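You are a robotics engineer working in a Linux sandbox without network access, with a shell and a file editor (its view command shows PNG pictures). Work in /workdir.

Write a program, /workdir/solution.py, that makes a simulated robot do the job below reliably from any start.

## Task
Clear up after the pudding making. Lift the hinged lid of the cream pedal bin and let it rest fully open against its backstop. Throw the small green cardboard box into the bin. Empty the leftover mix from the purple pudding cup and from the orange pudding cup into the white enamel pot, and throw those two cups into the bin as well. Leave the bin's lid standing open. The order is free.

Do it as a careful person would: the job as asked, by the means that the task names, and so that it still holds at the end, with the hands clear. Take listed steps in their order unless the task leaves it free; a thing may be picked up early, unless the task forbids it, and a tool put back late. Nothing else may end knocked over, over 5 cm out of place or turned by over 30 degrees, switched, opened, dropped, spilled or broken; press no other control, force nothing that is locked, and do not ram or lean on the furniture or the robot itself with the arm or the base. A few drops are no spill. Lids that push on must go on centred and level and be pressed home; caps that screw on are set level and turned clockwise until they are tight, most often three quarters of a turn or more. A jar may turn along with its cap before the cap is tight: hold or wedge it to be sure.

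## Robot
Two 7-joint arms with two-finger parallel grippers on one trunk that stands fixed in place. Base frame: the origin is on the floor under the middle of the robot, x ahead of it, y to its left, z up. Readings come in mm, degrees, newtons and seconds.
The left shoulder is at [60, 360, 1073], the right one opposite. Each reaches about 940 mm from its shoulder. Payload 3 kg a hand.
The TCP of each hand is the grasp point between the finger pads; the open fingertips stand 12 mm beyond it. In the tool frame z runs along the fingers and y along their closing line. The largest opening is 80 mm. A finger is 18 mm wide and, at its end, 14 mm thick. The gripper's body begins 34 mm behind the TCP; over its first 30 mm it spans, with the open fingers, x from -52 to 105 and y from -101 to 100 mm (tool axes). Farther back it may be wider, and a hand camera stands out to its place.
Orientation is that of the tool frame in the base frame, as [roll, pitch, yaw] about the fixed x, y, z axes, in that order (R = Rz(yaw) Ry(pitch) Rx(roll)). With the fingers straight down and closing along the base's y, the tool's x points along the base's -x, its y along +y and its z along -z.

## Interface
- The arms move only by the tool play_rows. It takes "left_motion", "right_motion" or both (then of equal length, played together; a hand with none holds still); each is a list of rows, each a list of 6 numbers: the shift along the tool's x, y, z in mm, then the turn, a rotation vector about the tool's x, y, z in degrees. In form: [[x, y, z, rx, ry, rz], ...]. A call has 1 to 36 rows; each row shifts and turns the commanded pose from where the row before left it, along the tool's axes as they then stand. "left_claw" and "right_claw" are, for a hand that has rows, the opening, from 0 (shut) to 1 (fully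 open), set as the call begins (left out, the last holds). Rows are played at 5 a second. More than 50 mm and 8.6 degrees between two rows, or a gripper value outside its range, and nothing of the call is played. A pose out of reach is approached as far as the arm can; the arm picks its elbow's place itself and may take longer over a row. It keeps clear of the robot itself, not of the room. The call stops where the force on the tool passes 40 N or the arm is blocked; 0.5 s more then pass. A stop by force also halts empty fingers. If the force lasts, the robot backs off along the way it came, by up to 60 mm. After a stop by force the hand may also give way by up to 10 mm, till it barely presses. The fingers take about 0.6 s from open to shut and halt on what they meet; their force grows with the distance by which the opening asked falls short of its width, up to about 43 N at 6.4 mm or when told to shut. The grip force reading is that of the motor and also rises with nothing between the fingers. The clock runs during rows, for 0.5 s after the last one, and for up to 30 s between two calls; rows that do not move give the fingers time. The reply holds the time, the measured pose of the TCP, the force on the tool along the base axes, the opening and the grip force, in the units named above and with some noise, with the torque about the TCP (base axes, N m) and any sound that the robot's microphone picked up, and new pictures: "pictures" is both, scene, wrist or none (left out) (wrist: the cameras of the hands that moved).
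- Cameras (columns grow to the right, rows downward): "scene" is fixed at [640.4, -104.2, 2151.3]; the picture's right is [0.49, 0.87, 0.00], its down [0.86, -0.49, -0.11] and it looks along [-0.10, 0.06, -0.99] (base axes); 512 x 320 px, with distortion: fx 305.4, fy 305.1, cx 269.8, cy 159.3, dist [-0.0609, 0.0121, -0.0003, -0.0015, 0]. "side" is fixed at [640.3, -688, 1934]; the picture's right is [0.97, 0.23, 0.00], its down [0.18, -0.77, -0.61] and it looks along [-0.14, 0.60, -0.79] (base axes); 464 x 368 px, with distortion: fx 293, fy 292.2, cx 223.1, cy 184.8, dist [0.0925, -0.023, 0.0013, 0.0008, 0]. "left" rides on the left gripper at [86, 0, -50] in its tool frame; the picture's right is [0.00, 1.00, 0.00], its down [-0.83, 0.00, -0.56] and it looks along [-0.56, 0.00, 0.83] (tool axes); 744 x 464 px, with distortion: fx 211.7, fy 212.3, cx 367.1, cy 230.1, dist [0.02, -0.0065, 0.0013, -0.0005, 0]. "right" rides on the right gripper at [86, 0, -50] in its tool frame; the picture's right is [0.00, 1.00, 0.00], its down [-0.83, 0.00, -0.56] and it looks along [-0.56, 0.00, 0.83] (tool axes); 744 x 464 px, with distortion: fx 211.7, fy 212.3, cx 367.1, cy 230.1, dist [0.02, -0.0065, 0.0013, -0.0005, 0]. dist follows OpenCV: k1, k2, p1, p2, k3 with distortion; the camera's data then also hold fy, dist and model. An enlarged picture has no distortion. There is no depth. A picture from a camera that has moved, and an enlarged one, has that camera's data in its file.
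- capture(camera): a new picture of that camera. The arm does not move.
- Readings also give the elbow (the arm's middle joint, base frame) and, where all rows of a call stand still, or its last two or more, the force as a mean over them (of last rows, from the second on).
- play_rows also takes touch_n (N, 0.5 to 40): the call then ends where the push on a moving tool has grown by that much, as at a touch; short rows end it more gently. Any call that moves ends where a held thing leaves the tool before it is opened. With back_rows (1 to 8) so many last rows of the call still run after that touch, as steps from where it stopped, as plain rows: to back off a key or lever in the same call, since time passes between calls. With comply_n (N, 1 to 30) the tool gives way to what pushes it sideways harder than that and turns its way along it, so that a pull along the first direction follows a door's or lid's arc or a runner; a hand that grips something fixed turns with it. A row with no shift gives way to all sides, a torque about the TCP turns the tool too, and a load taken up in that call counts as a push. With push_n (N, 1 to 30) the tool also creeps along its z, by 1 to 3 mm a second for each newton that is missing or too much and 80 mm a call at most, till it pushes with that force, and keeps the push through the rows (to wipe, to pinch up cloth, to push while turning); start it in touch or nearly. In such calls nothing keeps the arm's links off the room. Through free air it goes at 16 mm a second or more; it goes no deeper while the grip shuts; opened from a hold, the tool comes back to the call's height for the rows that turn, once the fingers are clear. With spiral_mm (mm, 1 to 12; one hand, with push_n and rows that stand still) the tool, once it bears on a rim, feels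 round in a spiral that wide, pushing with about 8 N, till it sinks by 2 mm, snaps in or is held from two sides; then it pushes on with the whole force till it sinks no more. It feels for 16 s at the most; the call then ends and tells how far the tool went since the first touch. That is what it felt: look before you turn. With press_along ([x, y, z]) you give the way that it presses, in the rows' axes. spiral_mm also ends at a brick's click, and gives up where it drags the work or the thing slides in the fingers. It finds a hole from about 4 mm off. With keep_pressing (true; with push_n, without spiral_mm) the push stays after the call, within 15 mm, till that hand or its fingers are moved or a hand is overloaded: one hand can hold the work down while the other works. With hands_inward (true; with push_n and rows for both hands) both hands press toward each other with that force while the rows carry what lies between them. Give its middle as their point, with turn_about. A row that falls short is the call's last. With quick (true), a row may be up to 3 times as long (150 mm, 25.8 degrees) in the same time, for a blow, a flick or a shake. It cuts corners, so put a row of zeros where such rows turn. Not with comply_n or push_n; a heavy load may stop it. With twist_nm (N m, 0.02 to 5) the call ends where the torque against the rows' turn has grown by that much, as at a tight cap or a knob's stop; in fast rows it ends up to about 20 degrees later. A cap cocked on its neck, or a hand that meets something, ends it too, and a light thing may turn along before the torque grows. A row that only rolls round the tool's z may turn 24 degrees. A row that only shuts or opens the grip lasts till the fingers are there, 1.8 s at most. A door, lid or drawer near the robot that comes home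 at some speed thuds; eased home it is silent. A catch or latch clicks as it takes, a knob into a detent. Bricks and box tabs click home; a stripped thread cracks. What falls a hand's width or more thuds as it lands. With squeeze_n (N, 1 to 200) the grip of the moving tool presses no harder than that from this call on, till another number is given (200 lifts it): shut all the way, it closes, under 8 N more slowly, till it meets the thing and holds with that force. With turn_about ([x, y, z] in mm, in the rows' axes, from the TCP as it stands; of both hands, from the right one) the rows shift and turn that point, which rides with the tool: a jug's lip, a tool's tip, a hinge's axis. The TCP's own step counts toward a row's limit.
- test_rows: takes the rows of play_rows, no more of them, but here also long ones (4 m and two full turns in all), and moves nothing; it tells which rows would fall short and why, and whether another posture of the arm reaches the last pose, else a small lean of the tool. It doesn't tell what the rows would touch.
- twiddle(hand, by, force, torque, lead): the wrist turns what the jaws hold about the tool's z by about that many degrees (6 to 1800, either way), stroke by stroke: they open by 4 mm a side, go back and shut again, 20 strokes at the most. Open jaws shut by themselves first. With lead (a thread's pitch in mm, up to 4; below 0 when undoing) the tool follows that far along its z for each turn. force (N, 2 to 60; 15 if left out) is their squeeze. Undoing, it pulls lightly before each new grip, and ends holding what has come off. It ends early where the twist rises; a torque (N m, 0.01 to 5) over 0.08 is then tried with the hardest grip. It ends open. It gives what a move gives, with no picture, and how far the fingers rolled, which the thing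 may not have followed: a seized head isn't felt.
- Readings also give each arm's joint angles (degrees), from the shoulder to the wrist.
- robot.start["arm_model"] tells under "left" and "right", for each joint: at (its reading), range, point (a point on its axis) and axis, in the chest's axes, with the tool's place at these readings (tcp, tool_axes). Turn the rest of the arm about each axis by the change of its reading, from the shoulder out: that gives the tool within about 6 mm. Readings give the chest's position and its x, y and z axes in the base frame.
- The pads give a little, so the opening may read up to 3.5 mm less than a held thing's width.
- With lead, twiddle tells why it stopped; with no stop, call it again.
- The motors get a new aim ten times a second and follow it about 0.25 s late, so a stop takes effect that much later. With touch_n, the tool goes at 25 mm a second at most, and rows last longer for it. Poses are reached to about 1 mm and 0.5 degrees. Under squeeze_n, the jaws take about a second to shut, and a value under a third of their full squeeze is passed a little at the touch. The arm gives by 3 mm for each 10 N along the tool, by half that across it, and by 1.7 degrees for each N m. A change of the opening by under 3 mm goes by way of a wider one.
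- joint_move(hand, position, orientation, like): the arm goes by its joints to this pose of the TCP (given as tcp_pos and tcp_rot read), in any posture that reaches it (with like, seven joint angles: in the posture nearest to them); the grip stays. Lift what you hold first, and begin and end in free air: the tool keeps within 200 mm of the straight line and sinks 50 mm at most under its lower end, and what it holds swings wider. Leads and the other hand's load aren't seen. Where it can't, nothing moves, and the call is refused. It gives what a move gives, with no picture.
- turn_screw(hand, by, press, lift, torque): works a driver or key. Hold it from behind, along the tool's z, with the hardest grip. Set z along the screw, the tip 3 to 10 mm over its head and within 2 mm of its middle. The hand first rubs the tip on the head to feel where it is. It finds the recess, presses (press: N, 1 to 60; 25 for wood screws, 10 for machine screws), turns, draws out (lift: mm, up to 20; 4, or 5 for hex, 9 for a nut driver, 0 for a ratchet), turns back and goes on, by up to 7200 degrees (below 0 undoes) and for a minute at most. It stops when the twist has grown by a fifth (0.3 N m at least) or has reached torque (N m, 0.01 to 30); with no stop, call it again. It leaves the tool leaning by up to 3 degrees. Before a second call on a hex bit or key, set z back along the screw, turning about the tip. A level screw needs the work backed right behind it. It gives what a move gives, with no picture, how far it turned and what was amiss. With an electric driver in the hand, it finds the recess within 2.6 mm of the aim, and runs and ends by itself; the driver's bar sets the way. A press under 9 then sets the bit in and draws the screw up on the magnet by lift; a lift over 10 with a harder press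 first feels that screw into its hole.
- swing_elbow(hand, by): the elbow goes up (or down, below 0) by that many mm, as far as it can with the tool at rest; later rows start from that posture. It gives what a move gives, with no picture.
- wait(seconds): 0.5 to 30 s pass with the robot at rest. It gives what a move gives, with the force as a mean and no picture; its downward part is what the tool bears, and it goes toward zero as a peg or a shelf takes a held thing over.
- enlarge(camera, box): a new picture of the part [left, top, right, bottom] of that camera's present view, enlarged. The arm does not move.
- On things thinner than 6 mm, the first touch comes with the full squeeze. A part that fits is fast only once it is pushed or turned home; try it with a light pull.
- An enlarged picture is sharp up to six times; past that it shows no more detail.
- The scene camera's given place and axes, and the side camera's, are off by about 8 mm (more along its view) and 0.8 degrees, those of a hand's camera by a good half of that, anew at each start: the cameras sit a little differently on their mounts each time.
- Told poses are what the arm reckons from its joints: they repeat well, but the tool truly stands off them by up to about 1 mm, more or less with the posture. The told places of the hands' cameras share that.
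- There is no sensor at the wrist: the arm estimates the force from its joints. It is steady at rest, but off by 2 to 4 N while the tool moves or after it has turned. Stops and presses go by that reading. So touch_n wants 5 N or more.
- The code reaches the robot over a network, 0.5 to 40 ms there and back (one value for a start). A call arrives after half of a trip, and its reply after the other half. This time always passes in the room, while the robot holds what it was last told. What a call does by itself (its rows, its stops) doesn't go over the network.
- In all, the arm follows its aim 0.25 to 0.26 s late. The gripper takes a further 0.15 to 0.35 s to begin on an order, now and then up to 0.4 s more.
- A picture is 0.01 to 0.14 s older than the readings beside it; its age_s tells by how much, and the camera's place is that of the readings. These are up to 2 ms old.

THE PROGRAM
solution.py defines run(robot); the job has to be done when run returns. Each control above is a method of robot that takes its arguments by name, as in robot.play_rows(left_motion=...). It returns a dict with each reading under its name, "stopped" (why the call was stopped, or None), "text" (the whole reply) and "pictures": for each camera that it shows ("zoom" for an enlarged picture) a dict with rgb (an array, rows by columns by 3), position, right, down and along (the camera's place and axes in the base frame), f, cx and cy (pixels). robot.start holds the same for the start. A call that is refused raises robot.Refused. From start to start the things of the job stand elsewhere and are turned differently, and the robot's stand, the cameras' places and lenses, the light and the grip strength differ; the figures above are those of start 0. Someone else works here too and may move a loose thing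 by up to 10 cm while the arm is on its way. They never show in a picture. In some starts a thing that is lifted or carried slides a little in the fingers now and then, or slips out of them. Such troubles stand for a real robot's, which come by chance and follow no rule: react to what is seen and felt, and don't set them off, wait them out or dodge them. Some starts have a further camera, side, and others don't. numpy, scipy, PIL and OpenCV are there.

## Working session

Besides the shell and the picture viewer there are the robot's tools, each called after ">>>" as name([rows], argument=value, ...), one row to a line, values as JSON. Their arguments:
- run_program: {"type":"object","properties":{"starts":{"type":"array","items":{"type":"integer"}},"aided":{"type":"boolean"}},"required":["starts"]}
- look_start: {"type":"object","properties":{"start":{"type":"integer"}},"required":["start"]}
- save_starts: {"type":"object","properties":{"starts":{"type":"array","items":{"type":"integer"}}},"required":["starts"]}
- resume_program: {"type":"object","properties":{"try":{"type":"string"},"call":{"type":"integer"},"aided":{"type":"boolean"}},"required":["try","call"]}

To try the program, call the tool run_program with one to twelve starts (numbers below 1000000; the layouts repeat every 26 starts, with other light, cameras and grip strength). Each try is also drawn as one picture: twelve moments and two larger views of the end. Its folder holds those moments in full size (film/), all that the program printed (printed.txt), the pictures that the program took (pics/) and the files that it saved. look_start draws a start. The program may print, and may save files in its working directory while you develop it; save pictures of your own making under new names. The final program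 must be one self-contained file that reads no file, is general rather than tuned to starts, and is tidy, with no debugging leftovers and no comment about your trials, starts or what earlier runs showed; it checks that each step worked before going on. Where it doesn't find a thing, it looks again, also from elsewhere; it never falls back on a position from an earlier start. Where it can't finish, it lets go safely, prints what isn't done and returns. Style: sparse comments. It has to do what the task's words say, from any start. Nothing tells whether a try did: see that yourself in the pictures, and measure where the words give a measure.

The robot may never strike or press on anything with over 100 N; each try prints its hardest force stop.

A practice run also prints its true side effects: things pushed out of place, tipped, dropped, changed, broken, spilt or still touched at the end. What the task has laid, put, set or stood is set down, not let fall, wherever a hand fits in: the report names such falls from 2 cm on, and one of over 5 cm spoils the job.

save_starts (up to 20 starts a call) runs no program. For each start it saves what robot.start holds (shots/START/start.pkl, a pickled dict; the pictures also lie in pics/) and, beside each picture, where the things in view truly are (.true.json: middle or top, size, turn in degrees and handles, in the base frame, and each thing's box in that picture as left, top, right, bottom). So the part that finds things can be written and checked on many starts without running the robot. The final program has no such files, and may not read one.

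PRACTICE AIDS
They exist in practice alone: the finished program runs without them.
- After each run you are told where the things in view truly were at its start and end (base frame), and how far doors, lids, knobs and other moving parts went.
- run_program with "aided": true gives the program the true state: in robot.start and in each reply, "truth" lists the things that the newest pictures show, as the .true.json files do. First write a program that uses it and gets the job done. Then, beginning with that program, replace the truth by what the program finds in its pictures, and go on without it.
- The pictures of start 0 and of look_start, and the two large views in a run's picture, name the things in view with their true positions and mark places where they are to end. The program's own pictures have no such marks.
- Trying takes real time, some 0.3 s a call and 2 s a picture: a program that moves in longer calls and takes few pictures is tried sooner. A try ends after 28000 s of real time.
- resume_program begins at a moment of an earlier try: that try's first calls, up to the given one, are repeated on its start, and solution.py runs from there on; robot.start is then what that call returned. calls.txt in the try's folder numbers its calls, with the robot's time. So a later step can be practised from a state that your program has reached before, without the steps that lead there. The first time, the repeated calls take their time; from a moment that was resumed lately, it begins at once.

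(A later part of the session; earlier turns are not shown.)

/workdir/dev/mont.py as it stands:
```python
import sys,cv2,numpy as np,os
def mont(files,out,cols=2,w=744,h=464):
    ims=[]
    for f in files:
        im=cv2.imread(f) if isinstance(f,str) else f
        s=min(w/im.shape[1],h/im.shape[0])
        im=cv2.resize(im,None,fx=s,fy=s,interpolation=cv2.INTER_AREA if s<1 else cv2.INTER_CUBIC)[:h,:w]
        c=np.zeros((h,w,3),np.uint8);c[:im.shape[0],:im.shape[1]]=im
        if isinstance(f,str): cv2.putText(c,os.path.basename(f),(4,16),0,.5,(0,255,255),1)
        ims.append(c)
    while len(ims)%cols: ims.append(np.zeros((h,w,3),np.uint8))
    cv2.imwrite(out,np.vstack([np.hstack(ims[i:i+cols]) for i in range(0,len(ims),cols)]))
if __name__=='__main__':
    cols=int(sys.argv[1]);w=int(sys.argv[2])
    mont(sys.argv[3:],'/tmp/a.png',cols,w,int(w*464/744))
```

>>> run_program(starts=[2001,2002,2003,2004,2005,2006,2007,2008])

```text
start 2001: the program ran to its end; ended at 252 s after 142 calls; force stops 0; side effects: none; picture: runs/021_start2001/film.png
truly, at the start (base frame, mm): pedal bin lid middle [634.0, 180.0, 1123.0], turned to -0.0 degrees (shut 0.0, open 94.0); empty agar box middle [638.0, -103.0, 797.0], turned 167.0 degrees; pedal bin middle [635.0, 180.0, 932.0], turned -73.0 degrees; purple pudding cup middle [485.0, -343.0, 783.0], turned 64.0 degrees; enamel pot middle [795.0, -153.0, 806.0], turned 92.0 degrees; orange pudding cup middle [542.0, -63.0, 783.0], turned 161.0 degrees
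truly, at the end (base frame, mm): pedal bin lid middle [777.0, 222.0, 1234.0], turned to 94.0 degrees (shut 0.0, open 94.0); empty agar box middle [610.0, 228.0, 799.0], turned -154.0 degrees; pedal bin middle [635.0, 180.0, 932.0], turned -73.0 degrees; purple pudding cup middle [688.0, 118.0, 816.0], turned -129.0 degrees; enamel pot middle [795.0, -153.0, 806.0], turned 92.0 degrees; orange pudding cup middle [618.0, 122.0, 815.0], turned 136.0 degrees
truly, parts that move: pedal bin lid turns from 0 (shut) to 94 (open) degrees: -0 at the start, -0 to 94 on the way, 94 at the end; pedal turns from 0 (shut) to 6 (open) degrees: -0 at the start, -0 to -0 on the way, -0 at the end; agar box flap turns from 0 (shut) to 150 (open) degrees: -0 at the start, -0 to 90 on the way, 90 at the end; agar box flap turns from 0 (shut) to 150 (open) degrees: -0 at the start, -0 to -0 on the way, -0 at the end; agar box flap turns from 0 (shut) to 150 (open) degrees: -0 at the start, -0 to -0 on the way, -0 at the end; agar box flap turns from 0 (shut) to 150 (open) degrees: -0 at the start, -0 to -0 on the way, -0 at the end; gas knob turns from 0 (shut) to 170 (open) degrees: 0 at the start, 0 to 0 on the way, 0 at the end; cartridge cover turns from 0 (shut) to 120 (open) degrees: -0 at the start, -0 to -0 on the way, -0 at the end
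All done.

start 2002: the program ran to its end; ended at 256 s after 141 calls; force stops 0; side effects: none; picture: runs/021_start2002/film.png
truly, at the start (base frame, mm): pedal bin lid middle [625.0, 166.0, 1123.0], turned to -0.0 degrees (shut 0.0, open 94.0); empty agar box middle [634.0, -64.0, 797.0], turned -65.0 degrees; pedal bin middle [626.0, 167.0, 932.0], turned -56.0 degrees; purple pudding cup middle [494.0, -436.0, 783.0], turned 91.0 degrees; enamel pot middle [806.0, -232.0, 806.0], turned -94.0 degrees; orange pudding cup middle [469.0, -226.0, 783.0], turned 19.0 degrees
truly, at the end (base frame, mm): pedal bin lid middle [749.0, 249.0, 1234.0], turned to 94.0 degrees (shut 0.0, open 94.0); empty agar box middle [591.0, 118.0, 799.0], turned 29.0 degrees; pedal bin middle [626.0, 167.0, 932.0], turned -56.0 degrees; purple pudding cup middle [649.0, 174.0, 807.0], turned -111.0 degrees; enamel pot middle [806.0, -232.0, 806.0], turned -94.0 degrees; orange pudding cup middle [559.0, 132.0, 838.0], turned 179.0 degrees
truly, parts that move: pedal bin lid turns from 0 (shut) to 94 (open) degrees: -0 at the start, -0 to 94 on the way, 94 at the end; pedal turns from 0 (shut) to 6 (open) degrees: -0 at the start, -0 to -0 on the way, -0 at the end; agar box flap turns from 0 (shut) to 150 (open) degrees: -0 at the start, -0 to 28.3 on the way, 28.3 at the end; agar box flap turns from 0 (shut) to 150 (open) degrees: -0 at the start, -0 to -0 on the way, -0 at the end; agar box flap turns from 0 (shut) to 150 (open) degrees: -0 at the start, -0 to -0 on the way, -0 at the end; agar box flap turns from 0 (shut) to 150 (open) degrees: -0 at the start, -0 to -0 on the way, -0 at the end; cartridge cover turns from 0 (shut) to 120 (open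) degrees: -0 at the start, -0 to -0 on the way, -0 at the end; gas knob turns from 0 (shut) to 170 (open) degrees: 0 at the start, 0 to 0 on the way, 0 at the end
All done.

start 2003: the program ran to its end; ended at 250 s after 139 calls; force stops 0; side effects: none; picture: runs/021_start2003/film.png
truly, at the start (base frame, mm): pedal bin lid middle [610.0, 212.0, 1123.0], turned to -0.0 degrees (shut 0.0, open 94.0); empty agar box middle [560.0, -186.0, 797.0], turned -143.0 degrees; pedal bin middle [611.0, 212.0, 932.0], turned -114.0 degrees; purple pudding cup middle [460.0, -351.0, 783.0], turned 155.0 degrees; enamel pot middle [756.0, -161.0, 806.0], turned -178.0 degrees; orange pudding cup middle [489.0, -52.0, 783.0], turned 48.0 degrees
truly, at the end (base frame, mm): pedal bin lid middle [746.0, 151.0, 1234.0], turned to 94.0 degrees (shut 0.0, open 94.0); empty agar box middle [546.0, 173.0, 799.0], turned 19.0 degrees; pedal bin middle [611.0, 212.0, 932.0], turned -114.0 degrees; purple pudding cup middle [616.0, 211.0, 807.0], turned -19.0 degrees; enamel pot middle [756.0, -161.0, 806.0], turned -178.0 degrees; orange pudding cup middle [662.0, 275.0, 815.0], turned 15.0 degrees
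truly, parts that move: pedal bin lid turns from 0 (shut) to 94 (open) degrees: -0 at the start, -0 to 94 on the way, 94 at the end; pedal turns from 0 (shut) to 6 (open) degrees: -0 at the start, -0 to -0 on the way, -0 at the end; agar box flap turns from 0 (shut) to 150 (open) degrees: -0 at the start, -0 to 54.9 on the way, 54.9 at the end; gas knob turns from 0 (shut) to 170 (open) degrees: 0 at the start, 0 to 0 on the way, 0 at the end; cartridge cover turns from 0 (shut) to 120 (open) degrees: -0 at the start, -0 to -0 on the way, -0 at the end; cartridge lock slides from 0 (shut) to 10 (open) mm: 0 at the start, 0 to 0 on the way, 0 at the end; agar box flap turns from 0 (shut) to 150 (open) degrees: -0 at the start, -0 to -0 on the way, -0 at the end; agar box flap turns from 0 (shut) to 150 (open) degrees: 24.2 at the start, 24.2 to 24.2 on the way, 24.2 at the end
All done.

start 2004: the program ran to its end; ended at 257 s after 140 calls; force stops 0; side effects: none; picture: runs/021_start2004/film.png
truly, at the start (base frame, mm): pedal bin lid middle [653.0, 252.0, 1123.0], turned to -0.0 degrees (shut 0.0, open 94.0); empty agar box middle [616.0, 26.0, 797.0], turned 138.0 degrees; pedal bin middle [654.0, 252.0, 932.0], turned -82.0 degrees; purple pudding cup middle [510.0, -185.0, 783.0], turned 49.0 degrees; enamel pot middle [841.0, -101.0, 806.0], turned 173.0 degrees; orange pudding cup middle [404.0, 102.0, 783.0], turned -22.0 degrees
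truly, at the end (base frame, mm): pedal bin lid middle [801.0, 272.0, 1234.0], turned to 94.0 degrees (shut 0.0, open 94.0); empty agar box middle [579.0, 218.0, 821.0], turned -169.0 degrees; pedal bin middle [655.0, 253.0, 932.0], turned -83.0 degrees; purple pudding cup middle [655.0, 263.0, 815.0], turned -127.0 degrees; enamel pot middle [841.0, -101.0, 806.0], turned 173.0 degrees; orange pudding cup middle [707.0, 199.0, 816.0], turned 146.0 degrees
truly, parts that move: pedal bin lid turns from 0 (shut) to 94 (open) degrees: -0 at the start, -0 to 94 on the way, 94 at the end; pedal turns from 0 (shut) to 6 (open) degrees: -0 at the start, -0 to -0 on the way, -0 at the end; agar box flap turns from 0 (shut) to 150 (open) degrees: -0 at the start, -0 to 21.6 on the way, 3.1 at the end; gas knob turns from 0 (shut) to 170 (open) degrees: 0 at the start, 0 to 0 on the way, 0 at the end; agar box flap turns from 0 (shut) to 150 (open) degrees: -0 at the start, -0 to -0 on the way, -0 at the end; agar box flap turns from 0 (shut) to 150 (open) degrees: -0 at the start, -0 to -0 on the way, -0 at the end; cartridge cover turns from 0 (shut) to 120 (open) degrees: -0 at the start, -0 to -0 on the way, -0 at the end; agar box flap turns from 0 (shut) to 150 (open) degrees: 21.6 at the start, 21.6 to 21.6 on the way, 21.6 at the end
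All done.

start 2005: the program ran to its end; ended at 252 s after 140 calls; force stops 0; side effects: none; picture: runs/021_start2005/film.png
truly, at the start (base frame, mm): pedal bin lid middle [629.0, 229.0, 1123.0], turned to -0.0 degrees (shut 0.0, open 94.0); empty agar box middle [597.0, -185.0, 797.0], turned -153.0 degrees; pedal bin middle [630.0, 229.0, 932.0], turned -83.0 degrees; purple pudding cup middle [409.0, -250.0, 783.0], turned -11.0 degrees; enamel pot middle [822.0, -177.0, 806.0], turned -92.0 degrees; orange pudding cup middle [496.0, -42.0, 783.0], turned -54.0 degrees
truly, at the end (base frame, mm): pedal bin lid middle [777.0, 246.0, 1234.0], turned to 94.0 degrees (shut 0.0, open 94.0); empty agar box middle [608.0, 170.0, 799.0], turned 27.0 degrees; pedal bin middle [630.0, 229.0, 932.0], turned -83.0 degrees; purple pudding cup middle [667.0, 290.0, 807.0], turned 60.0 degrees; enamel pot middle [822.0, -177.0, 806.0], turned -92.0 degrees; orange pudding cup middle [683.0, 188.0, 807.0], turned -127.0 degrees
truly, parts that move: pedal bin lid turns from 0 (shut) to 94 (open) degrees: -0 at the start, -0 to 94 on the way, 94 at the end; pedal turns from 0 (shut) to 6 (open) degrees: -0 at the start, -0 to -0 on the way, -0 at the end; agar box flap turns from 0 (shut) to 150 (open) degrees: -0 at the start, -0 to 38.6 on the way, 38.6 at the end; gas knob turns from 0 (shut) to 170 (open) degrees: 0 at the start, 0 to 0 on the way, 0 at the end; cartridge cover turns from 0 (shut) to 120 (open) degrees: -0 at the start, -0 to -0 on the way, -0 at the end; cartridge lock slides from 0 (shut) to 10 (open) mm: 0 at the start, 0 to 0 on the way, 0 at the end
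All done.

start 2006: the program ran to its end; ended at 259 s after 145 calls; force stops 0; side effects: none; picture: runs/021_start2006/film.png
truly, at the start (base frame, mm): pedal bin lid middle [679.0, 100.0, 1123.0], turned to -0.0 degrees (shut 0.0, open 94.0); empty agar box middle [669.0, -106.0, 797.0], turned -157.0 degrees; pedal bin middle [680.0, 100.0, 932.0], turned -90.0 degrees; purple pudding cup middle [426.0, -344.0, 783.0], turned 153.0 degrees; enamel pot middle [863.0, -263.0, 806.0], turned 101.0 degrees; orange pudding cup middle [479.0, 29.0, 783.0], turned -55.0 degrees
truly, at the end (base frame, mm): pedal bin lid middle [828.0, 100.0, 1234.0], turned to 94.0 degrees (shut 0.0, open 94.0); empty agar box middle [650.0, 72.0, 799.0], turned 144.0 degrees; pedal bin middle [680.0, 101.0, 932.0], turned -90.0 degrees; purple pudding cup middle [716.0, 139.0, 807.0], turned -71.0 degrees; enamel pot middle [863.0, -263.0, 806.0], turned 101.0 degrees; orange pudding cup middle [655.0, 53.0, 845.0], turned -39.0 degrees
truly, parts that move: pedal bin lid turns from 0 (shut) to 94 (open) degrees: -0 at the start, -0 to 94 on the way, 94 at the end; pedal turns from 0 (shut) to 6 (open) degrees: -0 at the start, -0 to -0 on the way, -0 at the end; agar box flap turns from 0 (shut) to 150 (open) degrees: -0 at the start, -0 to 9.9 on the way, 9.9 at the end; gas knob turns from 0 (shut) to 170 (open) degrees: 0 at the start, 0 to 0 on the way, 0 at the end; agar box flap turns from 0 (shut) to 150 (open) degrees: -0 at the start, -0 to -0 on the way, -0 at the end; agar box flap turns from 0 (shut) to 150 (open) degrees: -0 at the start, -0 to -0 on the way, -0 at the end; agar box flap turns from 0 (shut) to 150 (open) degrees: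 -0 at the start, -0 to -0 on the way, -0 at the end; agar box flap turns from 0 (shut) to 150 (open) degrees: -0 at the start, -0 to -0 on the way, -0 at the end
All done.

start 2007: the program ran to its end; ended at 274 s after 180 calls; force stops 0; side effects: none; picture: runs/021_start2007/film.png
truly, at the start (base frame, mm): pedal bin lid middle [682.0, 76.0, 1123.0], turned to -0.0 degrees (shut 0.0, open 94.0); empty agar box middle [613.0, -259.0, 797.0], turned 98.0 degrees; pedal bin middle [683.0, 76.0, 932.0], turned -91.0 degrees; purple pudding cup middle [536.0, -443.0, 783.0], turned 59.0 degrees; enamel pot middle [894.0, -258.0, 806.0], turned -95.0 degrees; orange pudding cup middle [448.0, -247.0, 783.0], turned 80.0 degrees
truly, at the end (base frame, mm): pedal bin lid middle [832.0, 74.0, 1234.0], turned to 94.0 degrees (shut 0.0, open 94.0); empty agar box middle [645.0, 76.0, 802.0], turned -104.0 degrees; pedal bin middle [684.0, 77.0, 932.0], turned -91.0 degrees; purple pudding cup middle [536.0, -443.0, 783.0], turned 59.0 degrees; enamel pot middle [894.0, -258.0, 806.0], turned -95.0 degrees; orange pudding cup middle [724.0, 84.0, 807.0], turned -125.0 degrees
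truly, parts that move: pedal bin lid turns from 0 (shut) to 94 (open) degrees: -0 at the start, -0 to 94 on the way, 94 at the end; pedal turns from 0 (shut) to 6 (open) degrees: -0 at the start, -0 to -0 on the way, -0 at the end; agar box flap turns from 0 (shut) to 150 (open) degrees: -0 at the start, -0 to -0 on the way, 0 at the end; gas knob turns from 0 (shut) to 170 (open) degrees: 0 at the start, 0 to 0 on the way, 0 at the end; cartridge cover turns from 0 (shut) to 120 (open) degrees: -0 at the start, -0 to -0 on the way, -0 at the end; cartridge lock slides from 0 (shut) to 10 (open) mm: 0 at the start, 0 to 0 on the way, 0 at the end
Not done: empty the purple cup into the pot; throw the purple cup into the bin

start 2008: the program ran to its end; ended at 246 s after 140 calls; force stops 0; side effects: none; picture: runs/021_start2008/film.png
truly, at the start (base frame, mm): pedal bin lid middle [633.0, 165.0, 1123.0], turned to -0.0 degrees (shut 0.0, open 94.0); empty agar box middle [579.0, -116.0, 797.0], turned -55.0 degrees; pedal bin middle [634.0, 165.0, 932.0], turned -78.0 degrees; purple pudding cup middle [450.0, -321.0, 783.0], turned 123.0 degrees; enamel pot middle [790.0, -161.0, 806.0], turned -141.0 degrees; orange pudding cup middle [394.0, -150.0, 783.0], turned -33.0 degrees
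truly, at the end (base frame, mm): pedal bin lid middle [779.0, 195.0, 1234.0], turned to 94.0 degrees (shut 0.0, open 94.0); empty agar box middle [673.0, 82.0, 812.0], turned 144.0 degrees; pedal bin middle [634.0, 165.0, 932.0], turned -79.0 degrees; purple pudding cup middle [629.0, 155.0, 817.0], turned -67.0 degrees; enamel pot middle [790.0, -161.0, 806.0], turned -141.0 degrees; orange pudding cup middle [655.0, 122.0, 836.0], turned 163.0 degrees
truly, parts that move: pedal bin lid turns from 0 (shut) to 94 (open) degrees: -0 at the start, -0 to 94 on the way, 94 at the end; pedal turns from 0 (shut) to 6 (open) degrees: -0 at the start, -0 to -0 on the way, -0 at the end; agar box flap turns from 0 (shut) to 150 (open) degrees: -0 at the start, -0 to 32.3 on the way, 31.8 at the end; gas knob turns from 0 (shut) to 170 (open) degrees: 0 at the start, 0 to 0 on the way, 0 at the end; cartridge cover turns from 0 (shut) to 120 (open) degrees: -0 at the start, -0 to -0 on the way, -0 at the end; agar box flap turns from 0 (shut) to 150 (open) degrees: 32.3 at the start, 32.3 to 32.3 on the way, 32.3 at the end; agar box flap turns from 0 (shut) to 150 (open) degrees: -0 at the start, -0 to -0 on the way, -0 at the end; agar box flap turns from 0 (shut) to 150 (open) degrees: 32 at the start, 32 to 32 on the way, 32 at the end
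All done.
```

```bash
cd /workdir; for d in runs/021_*; do echo $d $(cat $d/printed.txt | cut -c1-100); done; ls runs/021_start2007/pics | tr '\n' ' '; grep -n enlarge runs/021_start2007/calls.txt | cut -c1-100 | head -3; cd runs/021_start2007/pics; python /workdir/mont.py 4 400 $(ls *_zoom.png | sort -n | sed -n '12,16p') $(ls *_zoom.png | sort -n | tail -17 | head -15)
```

```text
runs/021_start2001 All done.
runs/021_start2002 All done.
runs/021_start2003 All done.
runs/021_start2004 All done.
runs/021_start2005 All done.
runs/021_start2006 All done.
runs/021_start2007 Not done: empty the purple cup into the pot; throw the purple cup into the bin
runs/021_start2008 All done.
000_left.json 000_left.png 000_right.json 000_right.png 000_scene.json 000_scene.png 000_side.json 000_side.png 001_zoom.json 001_zoom.png 004_zoom.json 004_zoom.png 008_zoom.json 008_zoom.png 011_zoom.json 011_zoom.png 015_zoom.json 015_zoom.png 018_zoom.json 018_zoom.png 022_zoom.json 022_zoom.png 025_zoom.json 025_zoom.png 032_zoom.json 032_zoom.png 037_zoom.json 037_zoom.png 043_zoom.json 043_zoom.png 052_zoom.json 052_zoom.png 053_zoom.json 053_zoom.png 054_zoom.json 054_zoom.png 055_zoom.json 055_zoom.png 059_zoom.json 059_zoom.png 060_zoom.json 060_zoom.png 063_zoom.json 063_zoom.png 064_zoom.json 064_zoom.png 070_zoom.json 070_zoom.png 074_zoom.json 074_zoom.png 077_zoom.json 077_zoom.png 082_zoom.json 082_zoom.png 085_zoom.json 085_zoom.png 087_zoom.json 087_zoom.png 089_zoom.json 089_zoom.png 098_zoom.json 098_zoom.png 107_zoom.json 107_zoom.png 108_zoom.json 108_zoom.png 112_zoom.json 112_zoom.png 115_zoom.json 115_zoom.png 119_zoom.json 119_zoom.png 122_zoom.json 122_zoom.png 125_zoom.json 125_zoom.png 129_zoom.json 129_zoom.png 132_zoom.json 132_zoom.png 135_zoom.json 135_zoom.png 140_zoom.json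 140_zoom.png 145_zoom.json 145_zoom.png 152_zoom.json 152_zoom.png 155_zoom.json 155_zoom.png 159_zoom.json 159_zoom.png 162_zoom.json 162_zoom.png 165_zoom.json 165_zoom.png 170_zoom.json 170_zoom.png 172_zoom.json 172_zoom.png 174_zoom.json 174_zoom.png 177_zoom.json 177_zoom.png 182_zoom.json 182_zoom.png 185_zoom.json 185_zoom.png 192_zoom.json 192_zoom.png 194_zoom.json 194_zoom.png 205_zoom.json 205_zoom.png 208_zoom.json 208_zoom.png 1:1 0.1 s enlarge
4:4 3.5 s enlarge
7:7 6.7 s enlarge
python3.13: can't open file '/workdir/mont.py': [Errno 2] No such file or directory
```

View /tmp/a.png

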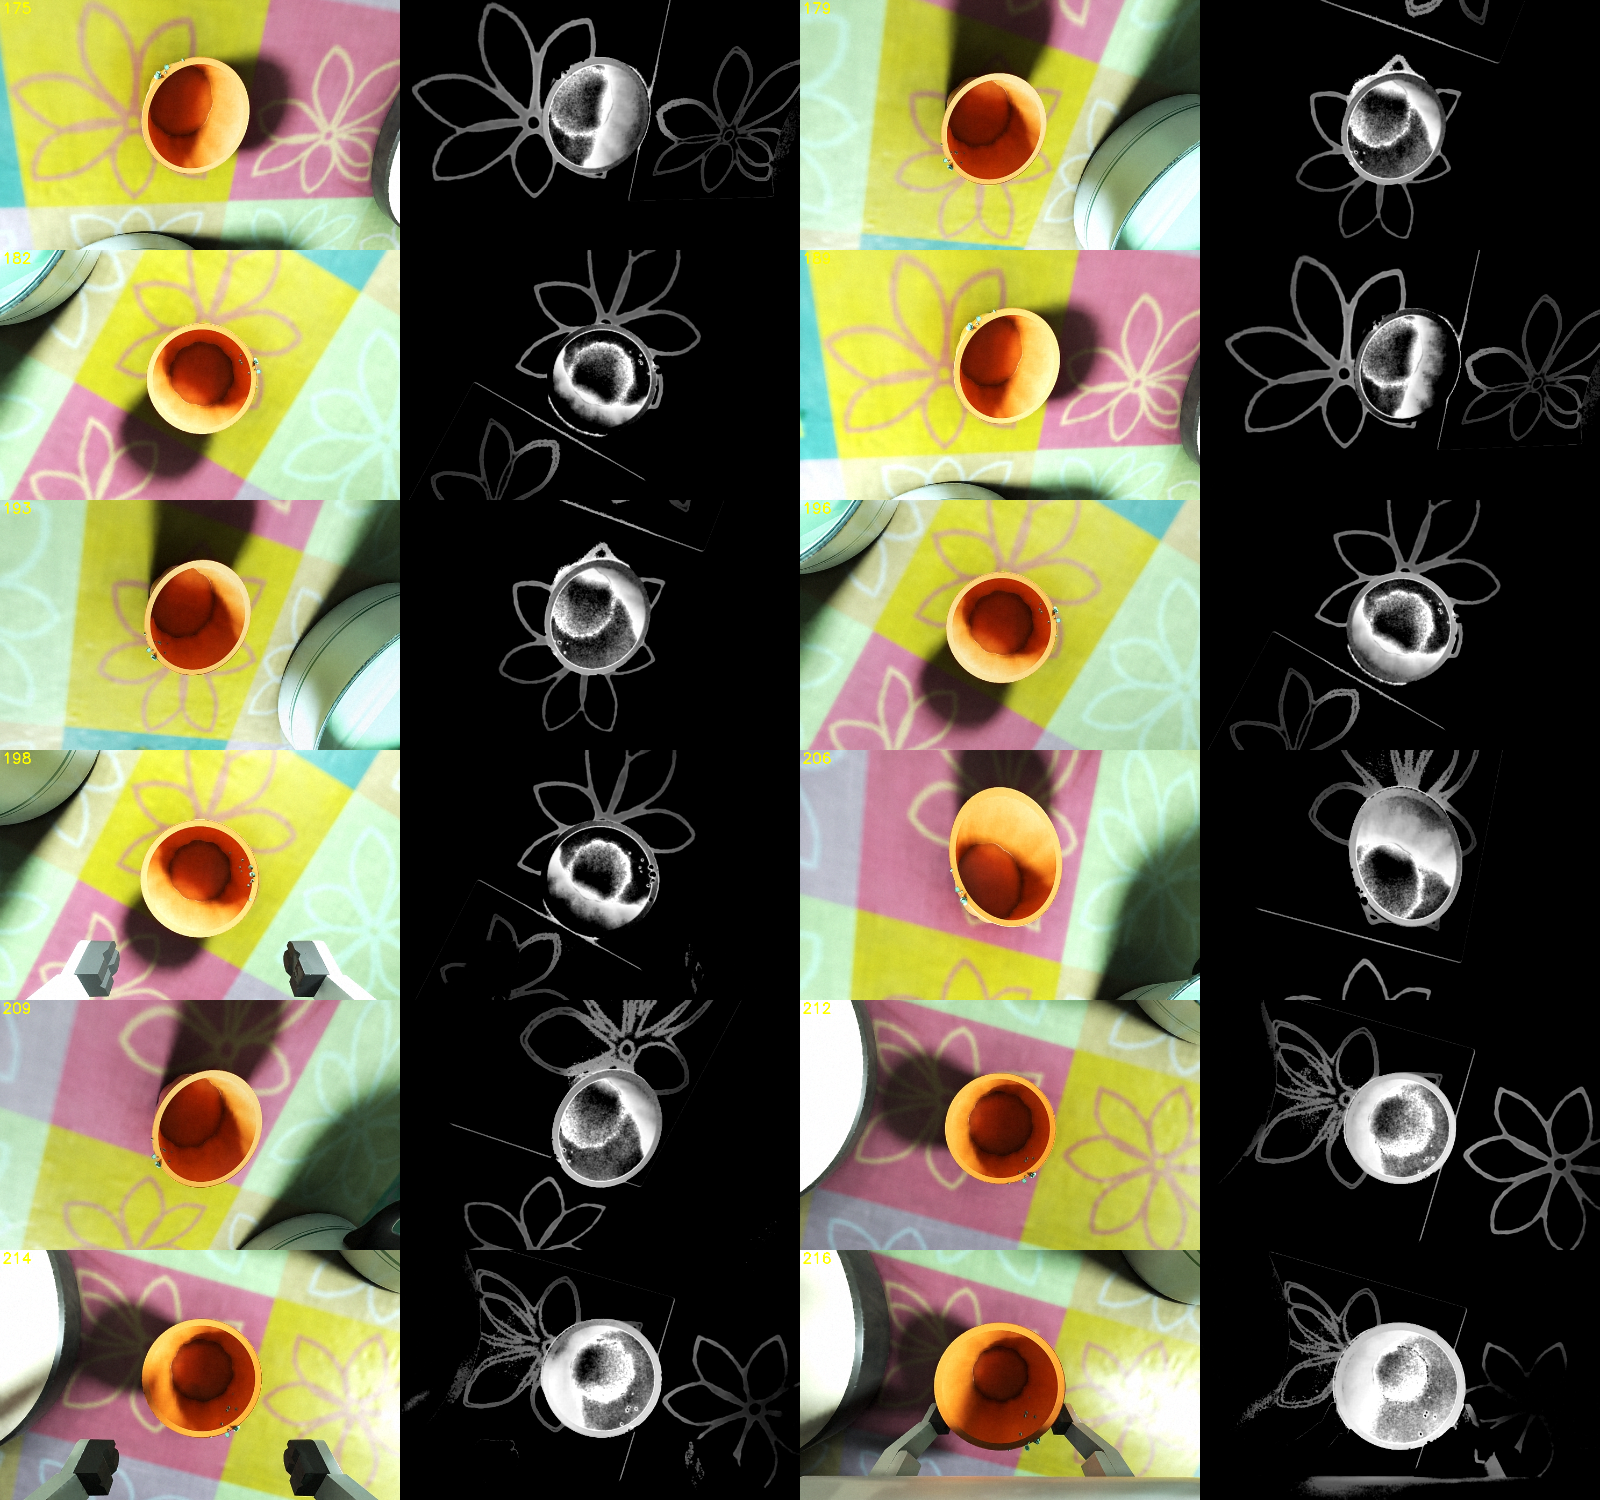

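```bash
cd /workdir/runs/021_start2007/pics; cat 052_zoom.json | tr -d ' \n' | cut -c1-500; python /workdir/dev/mont.py 3 480 052_zoom.png 054_zoom.png 059_zoom.png 060_zoom.png 063_zoom.png 064_zoom.png 112_zoom.png 115_zoom.png 122_zoom.png
```

```text
{"position":[332.8,-260.4,1379.9],"right":[0.001,1.0,-0.0002],"down":[0.8274,-0.0007,0.5616],"along":[0.5616,-0.0007,-0.8274],"f":321.0,"cx":364.2,"cy":347.3,"age_s":0.103}
```

View /tmp/a.png

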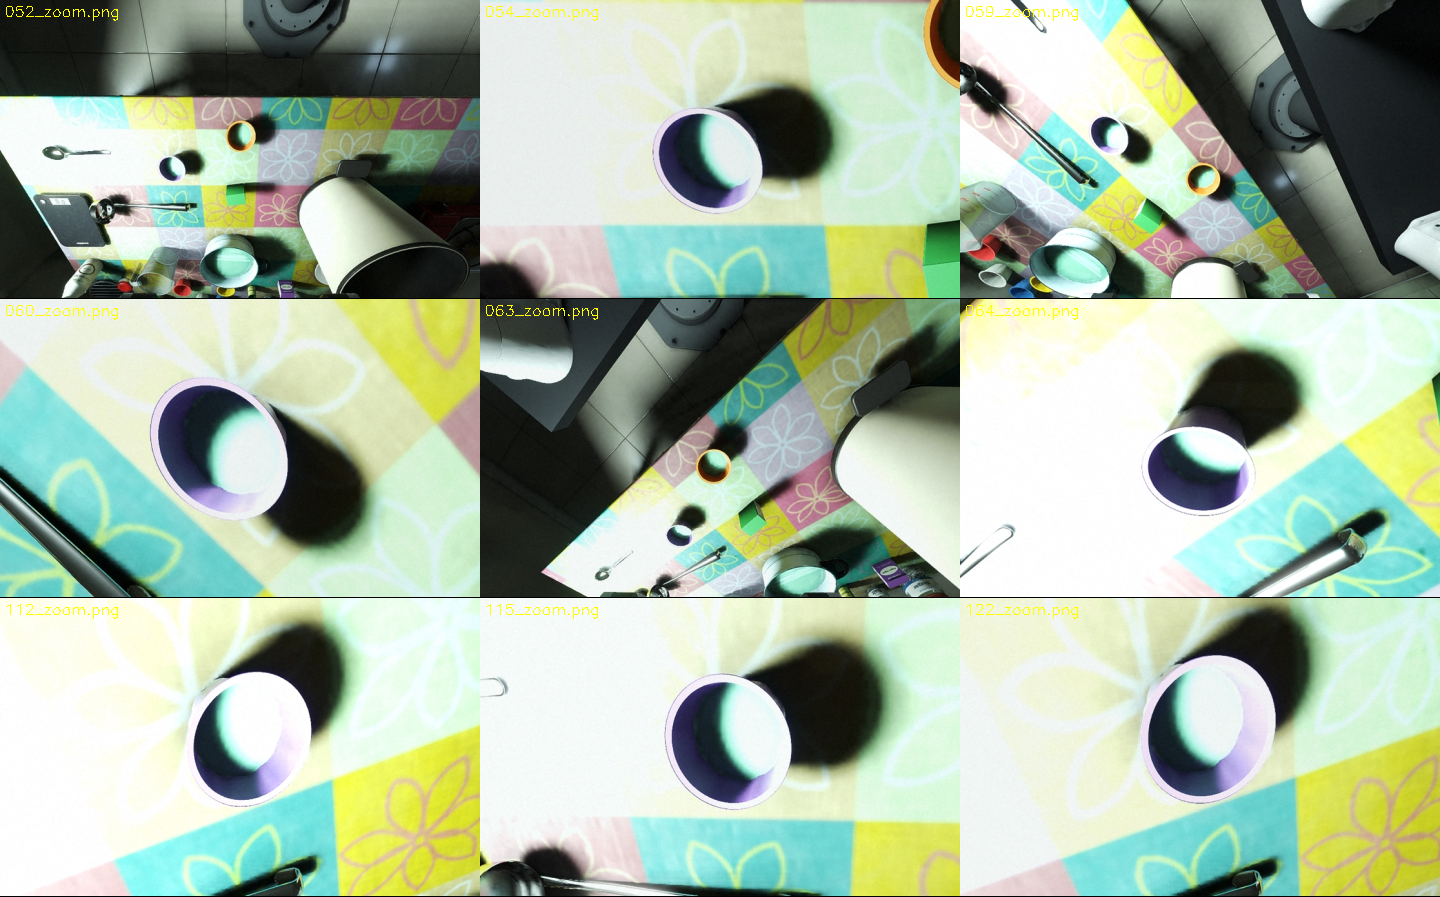

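>>> save_starts(starts=[3000,3001,3002,3003,3004,3005,3006,3007,3008,3009,3010,3011,3012,3013,3014,3015,3016,3017,3018,2007])

```text
shots/3000: start.pkl, pics/000_scene.true.json, pics/000_right.true.json, pics/000_left.true.json, pics/000_side.true.json
shots/3001: start.pkl, pics/000_scene.true.json, pics/000_right.true.json, pics/000_left.true.json, pics/000_side.true.json
shots/3002: start.pkl, pics/000_scene.true.json, pics/000_right.true.json, pics/000_left.true.json, pics/000_side.true.json
shots/3003: start.pkl, pics/000_scene.true.json, pics/000_right.true.json, pics/000_left.true.json, pics/000_side.true.json
shots/3004: start.pkl, pics/000_scene.true.json, pics/000_right.true.json, pics/000_left.true.json, pics/000_side.true.json
shots/3005: start.pkl, pics/000_scene.true.json, pics/000_right.true.json, pics/000_left.true.json, pics/000_side.true.json
shots/3006: start.pkl, pics/000_scene.true.json, pics/000_right.true.json, pics/000_left.true.json, pics/000_side.true.json
shots/3007: start.pkl, pics/000_scene.true.json, pics/000_right.true.json, pics/000_left.true.json, pics/000_side.true.json
shots/3008: start.pkl, pics/000_scene.true.json, pics/000_right.true.json, pics/000_left.true.json, pics/000_side.true.json
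shots/3009: start.pkl, pics/000_scene.true.json, pics/000_right.true.json, pics/000_left.true.json, pics/000_side.true.json
shots/3010: start.pkl, pics/000_scene.true.json, pics/000_right.true.json, pics/000_left.true.json, pics/000_side.true.json
shots/3011: start.pkl, pics/000_scene.true.json, pics/000_right.true.json, pics/000_left.true.json, pics/000_side.true.json
shots/3012: start.pkl, pics/000_scene.true.json, pics/000_right.true.json, pics/000_left.true.json, pics/000_side.true.json
shots/3013: start.pkl, pics/000_scene.true.json, pics/000_right.true.json, pics/000_left.true.json, pics/000_side.true.json
shots/3014: start.pkl, pics/000_scene.true.json, pics/000_right.true.json, pics/000_left.true.json, pics/000_side.true.json
shots/3015: start.pkl, pics/000_scene.true.json, pics/000_right.true.json, pics/000_left.true.json, pics/000_side.true.json
shots/3016: start.pkl, pics/000_scene.true.json, pics/000_right.true.json, pics/000_left.true.json, pics/000_side.true.json
shots/3017: start.pkl, pics/000_scene.true.json, pics/000_right.true.json, pics/000_left.true.json, pics/000_side.true.json
shots/3018: start.pkl, pics/000_scene.true.json, pics/000_right.true.json, pics/000_left.true.json, pics/000_side.true.json
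shots/2007: start.pkl, pics/000_scene.true.json, pics/000_right.true.json, pics/000_left.true.json, pics/000_side.true.json
```

```bash
cd /workdir; ls shots | wc -l; ls shots | sort -n | tr '\n' ' '; cat dev/common.py; df -h . | tail -1; du -sh runs shots
```

```text
60
0 1 2 3 4 5 6 7 8 9 10 11 12 13 14 15 16 17 18 19 20 21 22 23 24 25 26 27 28 29 30 31 32 33 34 35 36 37 38 39 2007 3000 3001 3002 3003 3004 3005 3006 3007 3008 3009 3010 3011 3012 3013 3014 3015 3016 3017 3018 import pickle, json, glob, numpy as np
def load(s):
    st=pickle.load(open(f'/workdir/shots/{s}/start.pkl','rb'))
    T={}
    for f in glob.glob(f'/workdir/shots/{s}/pics/*.true.json'):
        for t in json.load(open(f))['things']: T[t['name']]=t
    return st,T
/dev/vda        252G  4.6G   77G   6% /
2.9G	runs
266M	shots
```

>>> save_starts(starts=[3019,3020,3021,3022,3023,3024,3025,3026,3027,3028,3029,3030,3031,3032,3033,3034,3035,3036,3037,3038])

```text
shots/3019: start.pkl, pics/000_scene.true.json, pics/000_right.true.json, pics/000_left.true.json, pics/000_side.true.json
shots/3020: start.pkl, pics/000_scene.true.json, pics/000_right.true.json, pics/000_left.true.json, pics/000_side.true.json
shots/3021: start.pkl, pics/000_scene.true.json, pics/000_right.true.json, pics/000_left.true.json, pics/000_side.true.json
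shots/3022: start.pkl, pics/000_scene.true.json, pics/000_right.true.json, pics/000_left.true.json, pics/000_side.true.json
shots/3023: start.pkl, pics/000_scene.true.json, pics/000_right.true.json, pics/000_left.true.json, pics/000_side.true.json
shots/3024: start.pkl, pics/000_scene.true.json, pics/000_right.true.json, pics/000_left.true.json, pics/000_side.true.json
shots/3025: start.pkl, pics/000_scene.true.json, pics/000_right.true.json, pics/000_left.true.json, pics/000_side.true.json
shots/3026: start.pkl, pics/000_scene.true.json, pics/000_right.true.json, pics/000_left.true.json, pics/000_side.true.json
shots/3027: start.pkl, pics/000_scene.true.json, pics/000_right.true.json, pics/000_left.true.json, pics/000_side.true.json
shots/3028: start.pkl, pics/000_scene.true.json, pics/000_right.true.json, pics/000_left.true.json, pics/000_side.true.json
shots/3029: start.pkl, pics/000_scene.true.json, pics/000_right.true.json, pics/000_left.true.json, pics/000_side.true.json
shots/3030: start.pkl, pics/000_scene.true.json, pics/000_right.true.json, pics/000_left.true.json, pics/000_side.true.json
shots/3031: start.pkl, pics/000_scene.true.json, pics/000_right.true.json, pics/000_left.true.json, pics/000_side.true.json
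shots/3032: start.pkl, pics/000_scene.true.json, pics/000_right.true.json, pics/000_left.true.json, pics/000_side.true.json
shots/3033: start.pkl, pics/000_scene.true.json, pics/000_right.true.json, pics/000_left.true.json, pics/000_side.true.json
shots/3034: start.pkl, pics/000_scene.true.json, pics/000_right.true.json, pics/000_left.true.json, pics/000_side.true.json
shots/3035: start.pkl, pics/000_scene.true.json, pics/000_right.true.json, pics/000_left.true.json, pics/000_side.true.json
shots/3036: start.pkl, pics/000_scene.true.json, pics/000_right.true.json, pics/000_left.true.json, pics/000_side.true.json
shots/3037: start.pkl, pics/000_scene.true.json, pics/000_right.true.json, pics/000_left.true.json, pics/000_side.true.json
shots/3038: start.pkl, pics/000_scene.true.json, pics/000_right.true.json, pics/000_left.true.json, pics/000_side.true.json
```

>>> save_starts(starts=[3039,3040,3041,3042,3043,3044,3045,3046,3047,3048,3049,3050,3051,3052,3053,3054,3055,3056,3057,3058])

```text
shots/3039: start.pkl, pics/000_scene.true.json, pics/000_right.true.json, pics/000_left.true.json, pics/000_side.true.json
shots/3040: start.pkl, pics/000_scene.true.json, pics/000_right.true.json, pics/000_left.true.json, pics/000_side.true.json
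shots/3041: start.pkl, pics/000_scene.true.json, pics/000_right.true.json, pics/000_left.true.json, pics/000_side.true.json
shots/3042: start.pkl, pics/000_scene.true.json, pics/000_right.true.json, pics/000_left.true.json, pics/000_side.true.json
shots/3043: start.pkl, pics/000_scene.true.json, pics/000_right.true.json, pics/000_left.true.json, pics/000_side.true.json
shots/3044: start.pkl, pics/000_scene.true.json, pics/000_right.true.json, pics/000_left.true.json, pics/000_side.true.json
shots/3045: start.pkl, pics/000_scene.true.json, pics/000_right.true.json, pics/000_left.true.json, pics/000_side.true.json
shots/3046: start.pkl, pics/000_scene.true.json, pics/000_right.true.json, pics/000_left.true.json, pics/000_side.true.json
shots/3047: start.pkl, pics/000_scene.true.json, pics/000_right.true.json, pics/000_left.true.json, pics/000_side.true.json
shots/3048: start.pkl, pics/000_scene.true.json, pics/000_right.true.json, pics/000_left.true.json, pics/000_side.true.json
shots/3049: start.pkl, pics/000_scene.true.json, pics/000_right.true.json, pics/000_left.true.json, pics/000_side.true.json
shots/3050: start.pkl, pics/000_scene.true.json, pics/000_right.true.json, pics/000_left.true.json, pics/000_side.true.json
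shots/3051: start.pkl, pics/000_scene.true.json, pics/000_right.true.json, pics/000_left.true.json, pics/000_side.true.json
shots/3052: start.pkl, pics/000_scene.true.json, pics/000_right.true.json, pics/000_left.true.json, pics/000_side.true.json
shots/3053: start.pkl, pics/000_scene.true.json, pics/000_right.true.json, pics/000_left.true.json, pics/000_side.true.json
shots/3054: start.pkl, pics/000_scene.true.json, pics/000_right.true.json, pics/000_left.true.json, pics/000_side.true.json
shots/3055: start.pkl, pics/000_scene.true.json, pics/000_right.true.json, pics/000_left.true.json, pics/000_side.true.json
shots/3056: start.pkl, pics/000_scene.true.json, pics/000_right.true.json, pics/000_left.true.json, pics/000_side.true.json
shots/3057: start.pkl, pics/000_scene.true.json, pics/000_right.true.json, pics/000_left.true.json, pics/000_side.true.json
shots/3058: start.pkl, pics/000_scene.true.json, pics/000_right.true.json, pics/000_left.true.json, pics/000_side.true.json
```

>>> save_starts(starts=[3059,3060,3061,3062,3063,3064,3065,3066,3067,3068,3069,3070,3071,3072,3073,3074,3075,3076,3077,3078])

```text
shots/3059: start.pkl, pics/000_scene.true.json, pics/000_right.true.json, pics/000_left.true.json, pics/000_side.true.json
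shots/3060: start.pkl, pics/000_scene.true.json, pics/000_right.true.json, pics/000_left.true.json, pics/000_side.true.json
shots/3061: start.pkl, pics/000_scene.true.json, pics/000_right.true.json, pics/000_left.true.json, pics/000_side.true.json
shots/3062: start.pkl, pics/000_scene.true.json, pics/000_right.true.json, pics/000_left.true.json, pics/000_side.true.json
shots/3063: start.pkl, pics/000_scene.true.json, pics/000_right.true.json, pics/000_left.true.json, pics/000_side.true.json
shots/3064: start.pkl, pics/000_scene.true.json, pics/000_right.true.json, pics/000_left.true.json, pics/000_side.true.json
shots/3065: start.pkl, pics/000_scene.true.json, pics/000_right.true.json, pics/000_left.true.json, pics/000_side.true.json
shots/3066: start.pkl, pics/000_scene.true.json, pics/000_right.true.json, pics/000_left.true.json, pics/000_side.true.json
shots/3067: start.pkl, pics/000_scene.true.json, pics/000_right.true.json, pics/000_left.true.json, pics/000_side.true.json
shots/3068: start.pkl, pics/000_scene.true.json, pics/000_right.true.json, pics/000_left.true.json, pics/000_side.true.json
shots/3069: start.pkl, pics/000_scene.true.json, pics/000_right.true.json, pics/000_left.true.json, pics/000_side.true.json
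shots/3070: start.pkl, pics/000_scene.true.json, pics/000_right.true.json, pics/000_left.true.json, pics/000_side.true.json
shots/3071: start.pkl, pics/000_scene.true.json, pics/000_right.true.json, pics/000_left.true.json, pics/000_side.true.json
shots/3072: start.pkl, pics/000_scene.true.json, pics/000_right.true.json, pics/000_left.true.json, pics/000_side.true.json
shots/3073: start.pkl, pics/000_scene.true.json, pics/000_right.true.json, pics/000_left.true.json, pics/000_side.true.json
shots/3074: start.pkl, pics/000_scene.true.json, pics/000_right.true.json, pics/000_left.true.json, pics/000_side.true.json
shots/3075: start.pkl, pics/000_scene.true.json, pics/000_right.true.json, pics/000_left.true.json, pics/000_side.true.json
shots/3076: start.pkl, pics/000_scene.true.json, pics/000_right.true.json, pics/000_left.true.json, pics/000_side.true.json
shots/3077: start.pkl, pics/000_scene.true.json, pics/000_right.true.json, pics/000_left.true.json, pics/000_side.true.json
shots/3078: start.pkl, pics/000_scene.true.json, pics/000_right.true.json, pics/000_left.true.json, pics/000_side.true.json
```

>>> save_starts(starts=[3079,3080,3081,3082,3083,3084,3085,3086,3087,3088,3089,3090,3091,3092,3093,3094,3095,3096,3097,3098])

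```text
shots/3079: start.pkl, pics/000_scene.true.json, pics/000_right.true.json, pics/000_left.true.json, pics/000_side.true.json
shots/3080: start.pkl, pics/000_scene.true.json, pics/000_right.true.json, pics/000_left.true.json, pics/000_side.true.json
shots/3081: start.pkl, pics/000_scene.true.json, pics/000_right.true.json, pics/000_left.true.json, pics/000_side.true.json
shots/3082: start.pkl, pics/000_scene.true.json, pics/000_right.true.json, pics/000_left.true.json, pics/000_side.true.json
shots/3083: start.pkl, pics/000_scene.true.json, pics/000_right.true.json, pics/000_left.true.json, pics/000_side.true.json
shots/3084: start.pkl, pics/000_scene.true.json, pics/000_right.true.json, pics/000_left.true.json, pics/000_side.true.json
shots/3085: start.pkl, pics/000_scene.true.json, pics/000_right.true.json, pics/000_left.true.json, pics/000_side.true.json
shots/3086: start.pkl, pics/000_scene.true.json, pics/000_right.true.json, pics/000_left.true.json, pics/000_side.true.json
shots/3087: start.pkl, pics/000_scene.true.json, pics/000_right.true.json, pics/000_left.true.json, pics/000_side.true.json
shots/3088: start.pkl, pics/000_scene.true.json, pics/000_right.true.json, pics/000_left.true.json, pics/000_side.true.json
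shots/3089: start.pkl, pics/000_scene.true.json, pics/000_right.true.json, pics/000_left.true.json, pics/000_side.true.json
shots/3090: start.pkl, pics/000_scene.true.json, pics/000_right.true.json, pics/000_left.true.json, pics/000_side.true.json
shots/3091: start.pkl, pics/000_scene.true.json, pics/000_right.true.json, pics/000_left.true.json, pics/000_side.true.json
shots/3092: start.pkl, pics/000_scene.true.json, pics/000_right.true.json, pics/000_left.true.json, pics/000_side.true.json
shots/3093: start.pkl, pics/000_scene.true.json, pics/000_right.true.json, pics/000_left.true.json, pics/000_side.true.json
shots/3094: start.pkl, pics/000_scene.true.json, pics/000_right.true.json, pics/000_left.true.json, pics/000_side.true.json
shots/3095: start.pkl, pics/000_scene.true.json, pics/000_right.true.json, pics/000_left.true.json, pics/000_side.true.json
shots/3096: start.pkl, pics/000_scene.true.json, pics/000_right.true.json, pics/000_left.true.json, pics/000_side.true.json
shots/3097: start.pkl, pics/000_scene.true.json, pics/000_right.true.json, pics/000_left.true.json, pics/000_side.true.json
shots/3098: start.pkl, pics/000_scene.true.json, pics/000_right.true.json, pics/000_left.true.json, pics/000_side.true.json
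```

>>> save_starts(starts=[3099,3100,3101,3102,3103,3104,3105,3106,3107,3108,3109,3110,3111,3112,3113,3114,3115,3116,3117,3118])

```text
shots/3099: start.pkl, pics/000_scene.true.json, pics/000_right.true.json, pics/000_left.true.json, pics/000_side.true.json
shots/3100: start.pkl, pics/000_scene.true.json, pics/000_right.true.json, pics/000_left.true.json, pics/000_side.true.json
shots/3101: start.pkl, pics/000_scene.true.json, pics/000_right.true.json, pics/000_left.true.json, pics/000_side.true.json
shots/3102: start.pkl, pics/000_scene.true.json, pics/000_right.true.json, pics/000_left.true.json, pics/000_side.true.json
shots/3103: start.pkl, pics/000_scene.true.json, pics/000_right.true.json, pics/000_left.true.json, pics/000_side.true.json
shots/3104: start.pkl, pics/000_scene.true.json, pics/000_right.true.json, pics/000_left.true.json, pics/000_side.true.json
shots/3105: start.pkl, pics/000_scene.true.json, pics/000_right.true.json, pics/000_left.true.json, pics/000_side.true.json
shots/3106: start.pkl, pics/000_scene.true.json, pics/000_right.true.json, pics/000_left.true.json, pics/000_side.true.json
shots/3107: start.pkl, pics/000_scene.true.json, pics/000_right.true.json, pics/000_left.true.json, pics/000_side.true.json
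shots/3108: start.pkl, pics/000_scene.true.json, pics/000_right.true.json, pics/000_left.true.json, pics/000_side.true.json
shots/3109: start.pkl, pics/000_scene.true.json, pics/000_right.true.json, pics/000_left.true.json, pics/000_side.true.json
shots/3110: start.pkl, pics/000_scene.true.json, pics/000_right.true.json, pics/000_left.true.json, pics/000_side.true.json
shots/3111: start.pkl, pics/000_scene.true.json, pics/000_right.true.json, pics/000_left.true.json, pics/000_side.true.json
shots/3112: start.pkl, pics/000_scene.true.json, pics/000_right.true.json, pics/000_left.true.json, pics/000_side.true.json
shots/3113: start.pkl, pics/000_scene.true.json, pics/000_right.true.json, pics/000_left.true.json, pics/000_side.true.json
shots/3114: start.pkl, pics/000_scene.true.json, pics/000_right.true.json, pics/000_left.true.json, pics/000_side.true.json
shots/3115: start.pkl, pics/000_scene.true.json, pics/000_right.true.json, pics/000_left.true.json, pics/000_side.true.json
shots/3116: start.pkl, pics/000_scene.true.json, pics/000_right.true.json, pics/000_left.true.json, pics/000_side.true.json
shots/3117: start.pkl, pics/000_scene.true.json, pics/000_right.true.json, pics/000_left.true.json, pics/000_side.true.json
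shots/3118: start.pkl, pics/000_scene.true.json, pics/000_right.true.json, pics/000_left.true.json, pics/000_side.true.json
```

>>> save_starts(starts=[3119,3120,3121,3122,3123,3124,3125,3126,3127,3128,3129,3130,3131,3132,3133,3134,3135,3136,3137,3138])

```text
shots/3119: start.pkl, pics/000_scene.true.json, pics/000_right.true.json, pics/000_left.true.json, pics/000_side.true.json
shots/3120: start.pkl, pics/000_scene.true.json, pics/000_right.true.json, pics/000_left.true.json, pics/000_side.true.json
shots/3121: start.pkl, pics/000_scene.true.json, pics/000_right.true.json, pics/000_left.true.json, pics/000_side.true.json
shots/3122: start.pkl, pics/000_scene.true.json, pics/000_right.true.json, pics/000_left.true.json, pics/000_side.true.json
shots/3123: start.pkl, pics/000_scene.true.json, pics/000_right.true.json, pics/000_left.true.json, pics/000_side.true.json
shots/3124: start.pkl, pics/000_scene.true.json, pics/000_right.true.json, pics/000_left.true.json, pics/000_side.true.json
shots/3125: start.pkl, pics/000_scene.true.json, pics/000_right.true.json, pics/000_left.true.json, pics/000_side.true.json
shots/3126: start.pkl, pics/000_scene.true.json, pics/000_right.true.json, pics/000_left.true.json, pics/000_side.true.json
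shots/3127: start.pkl, pics/000_scene.true.json, pics/000_right.true.json, pics/000_left.true.json, pics/000_side.true.json
shots/3128: start.pkl, pics/000_scene.true.json, pics/000_right.true.json, pics/000_left.true.json, pics/000_side.true.json
shots/3129: start.pkl, pics/000_scene.true.json, pics/000_right.true.json, pics/000_left.true.json, pics/000_side.true.json
shots/3130: start.pkl, pics/000_scene.true.json, pics/000_right.true.json, pics/000_left.true.json, pics/000_side.true.json
shots/3131: start.pkl, pics/000_scene.true.json, pics/000_right.true.json, pics/000_left.true.json, pics/000_side.true.json
shots/3132: start.pkl, pics/000_scene.true.json, pics/000_right.true.json, pics/000_left.true.json, pics/000_side.true.json
shots/3133: start.pkl, pics/000_scene.true.json, pics/000_right.true.json, pics/000_left.true.json, pics/000_side.true.json
shots/3134: start.pkl, pics/000_scene.true.json, pics/000_right.true.json, pics/000_left.true.json, pics/000_side.true.json
shots/3135: start.pkl, pics/000_scene.true.json, pics/000_right.true.json, pics/000_left.true.json, pics/000_side.true.json
shots/3136: start.pkl, pics/000_scene.true.json, pics/000_right.true.json, pics/000_left.true.json, pics/000_side.true.json
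shots/3137: start.pkl, pics/000_scene.true.json, pics/000_right.true.json, pics/000_left.true.json, pics/000_side.true.json
shots/3138: start.pkl, pics/000_scene.true.json, pics/000_right.true.json, pics/000_left.true.json, pics/000_side.true.json
```

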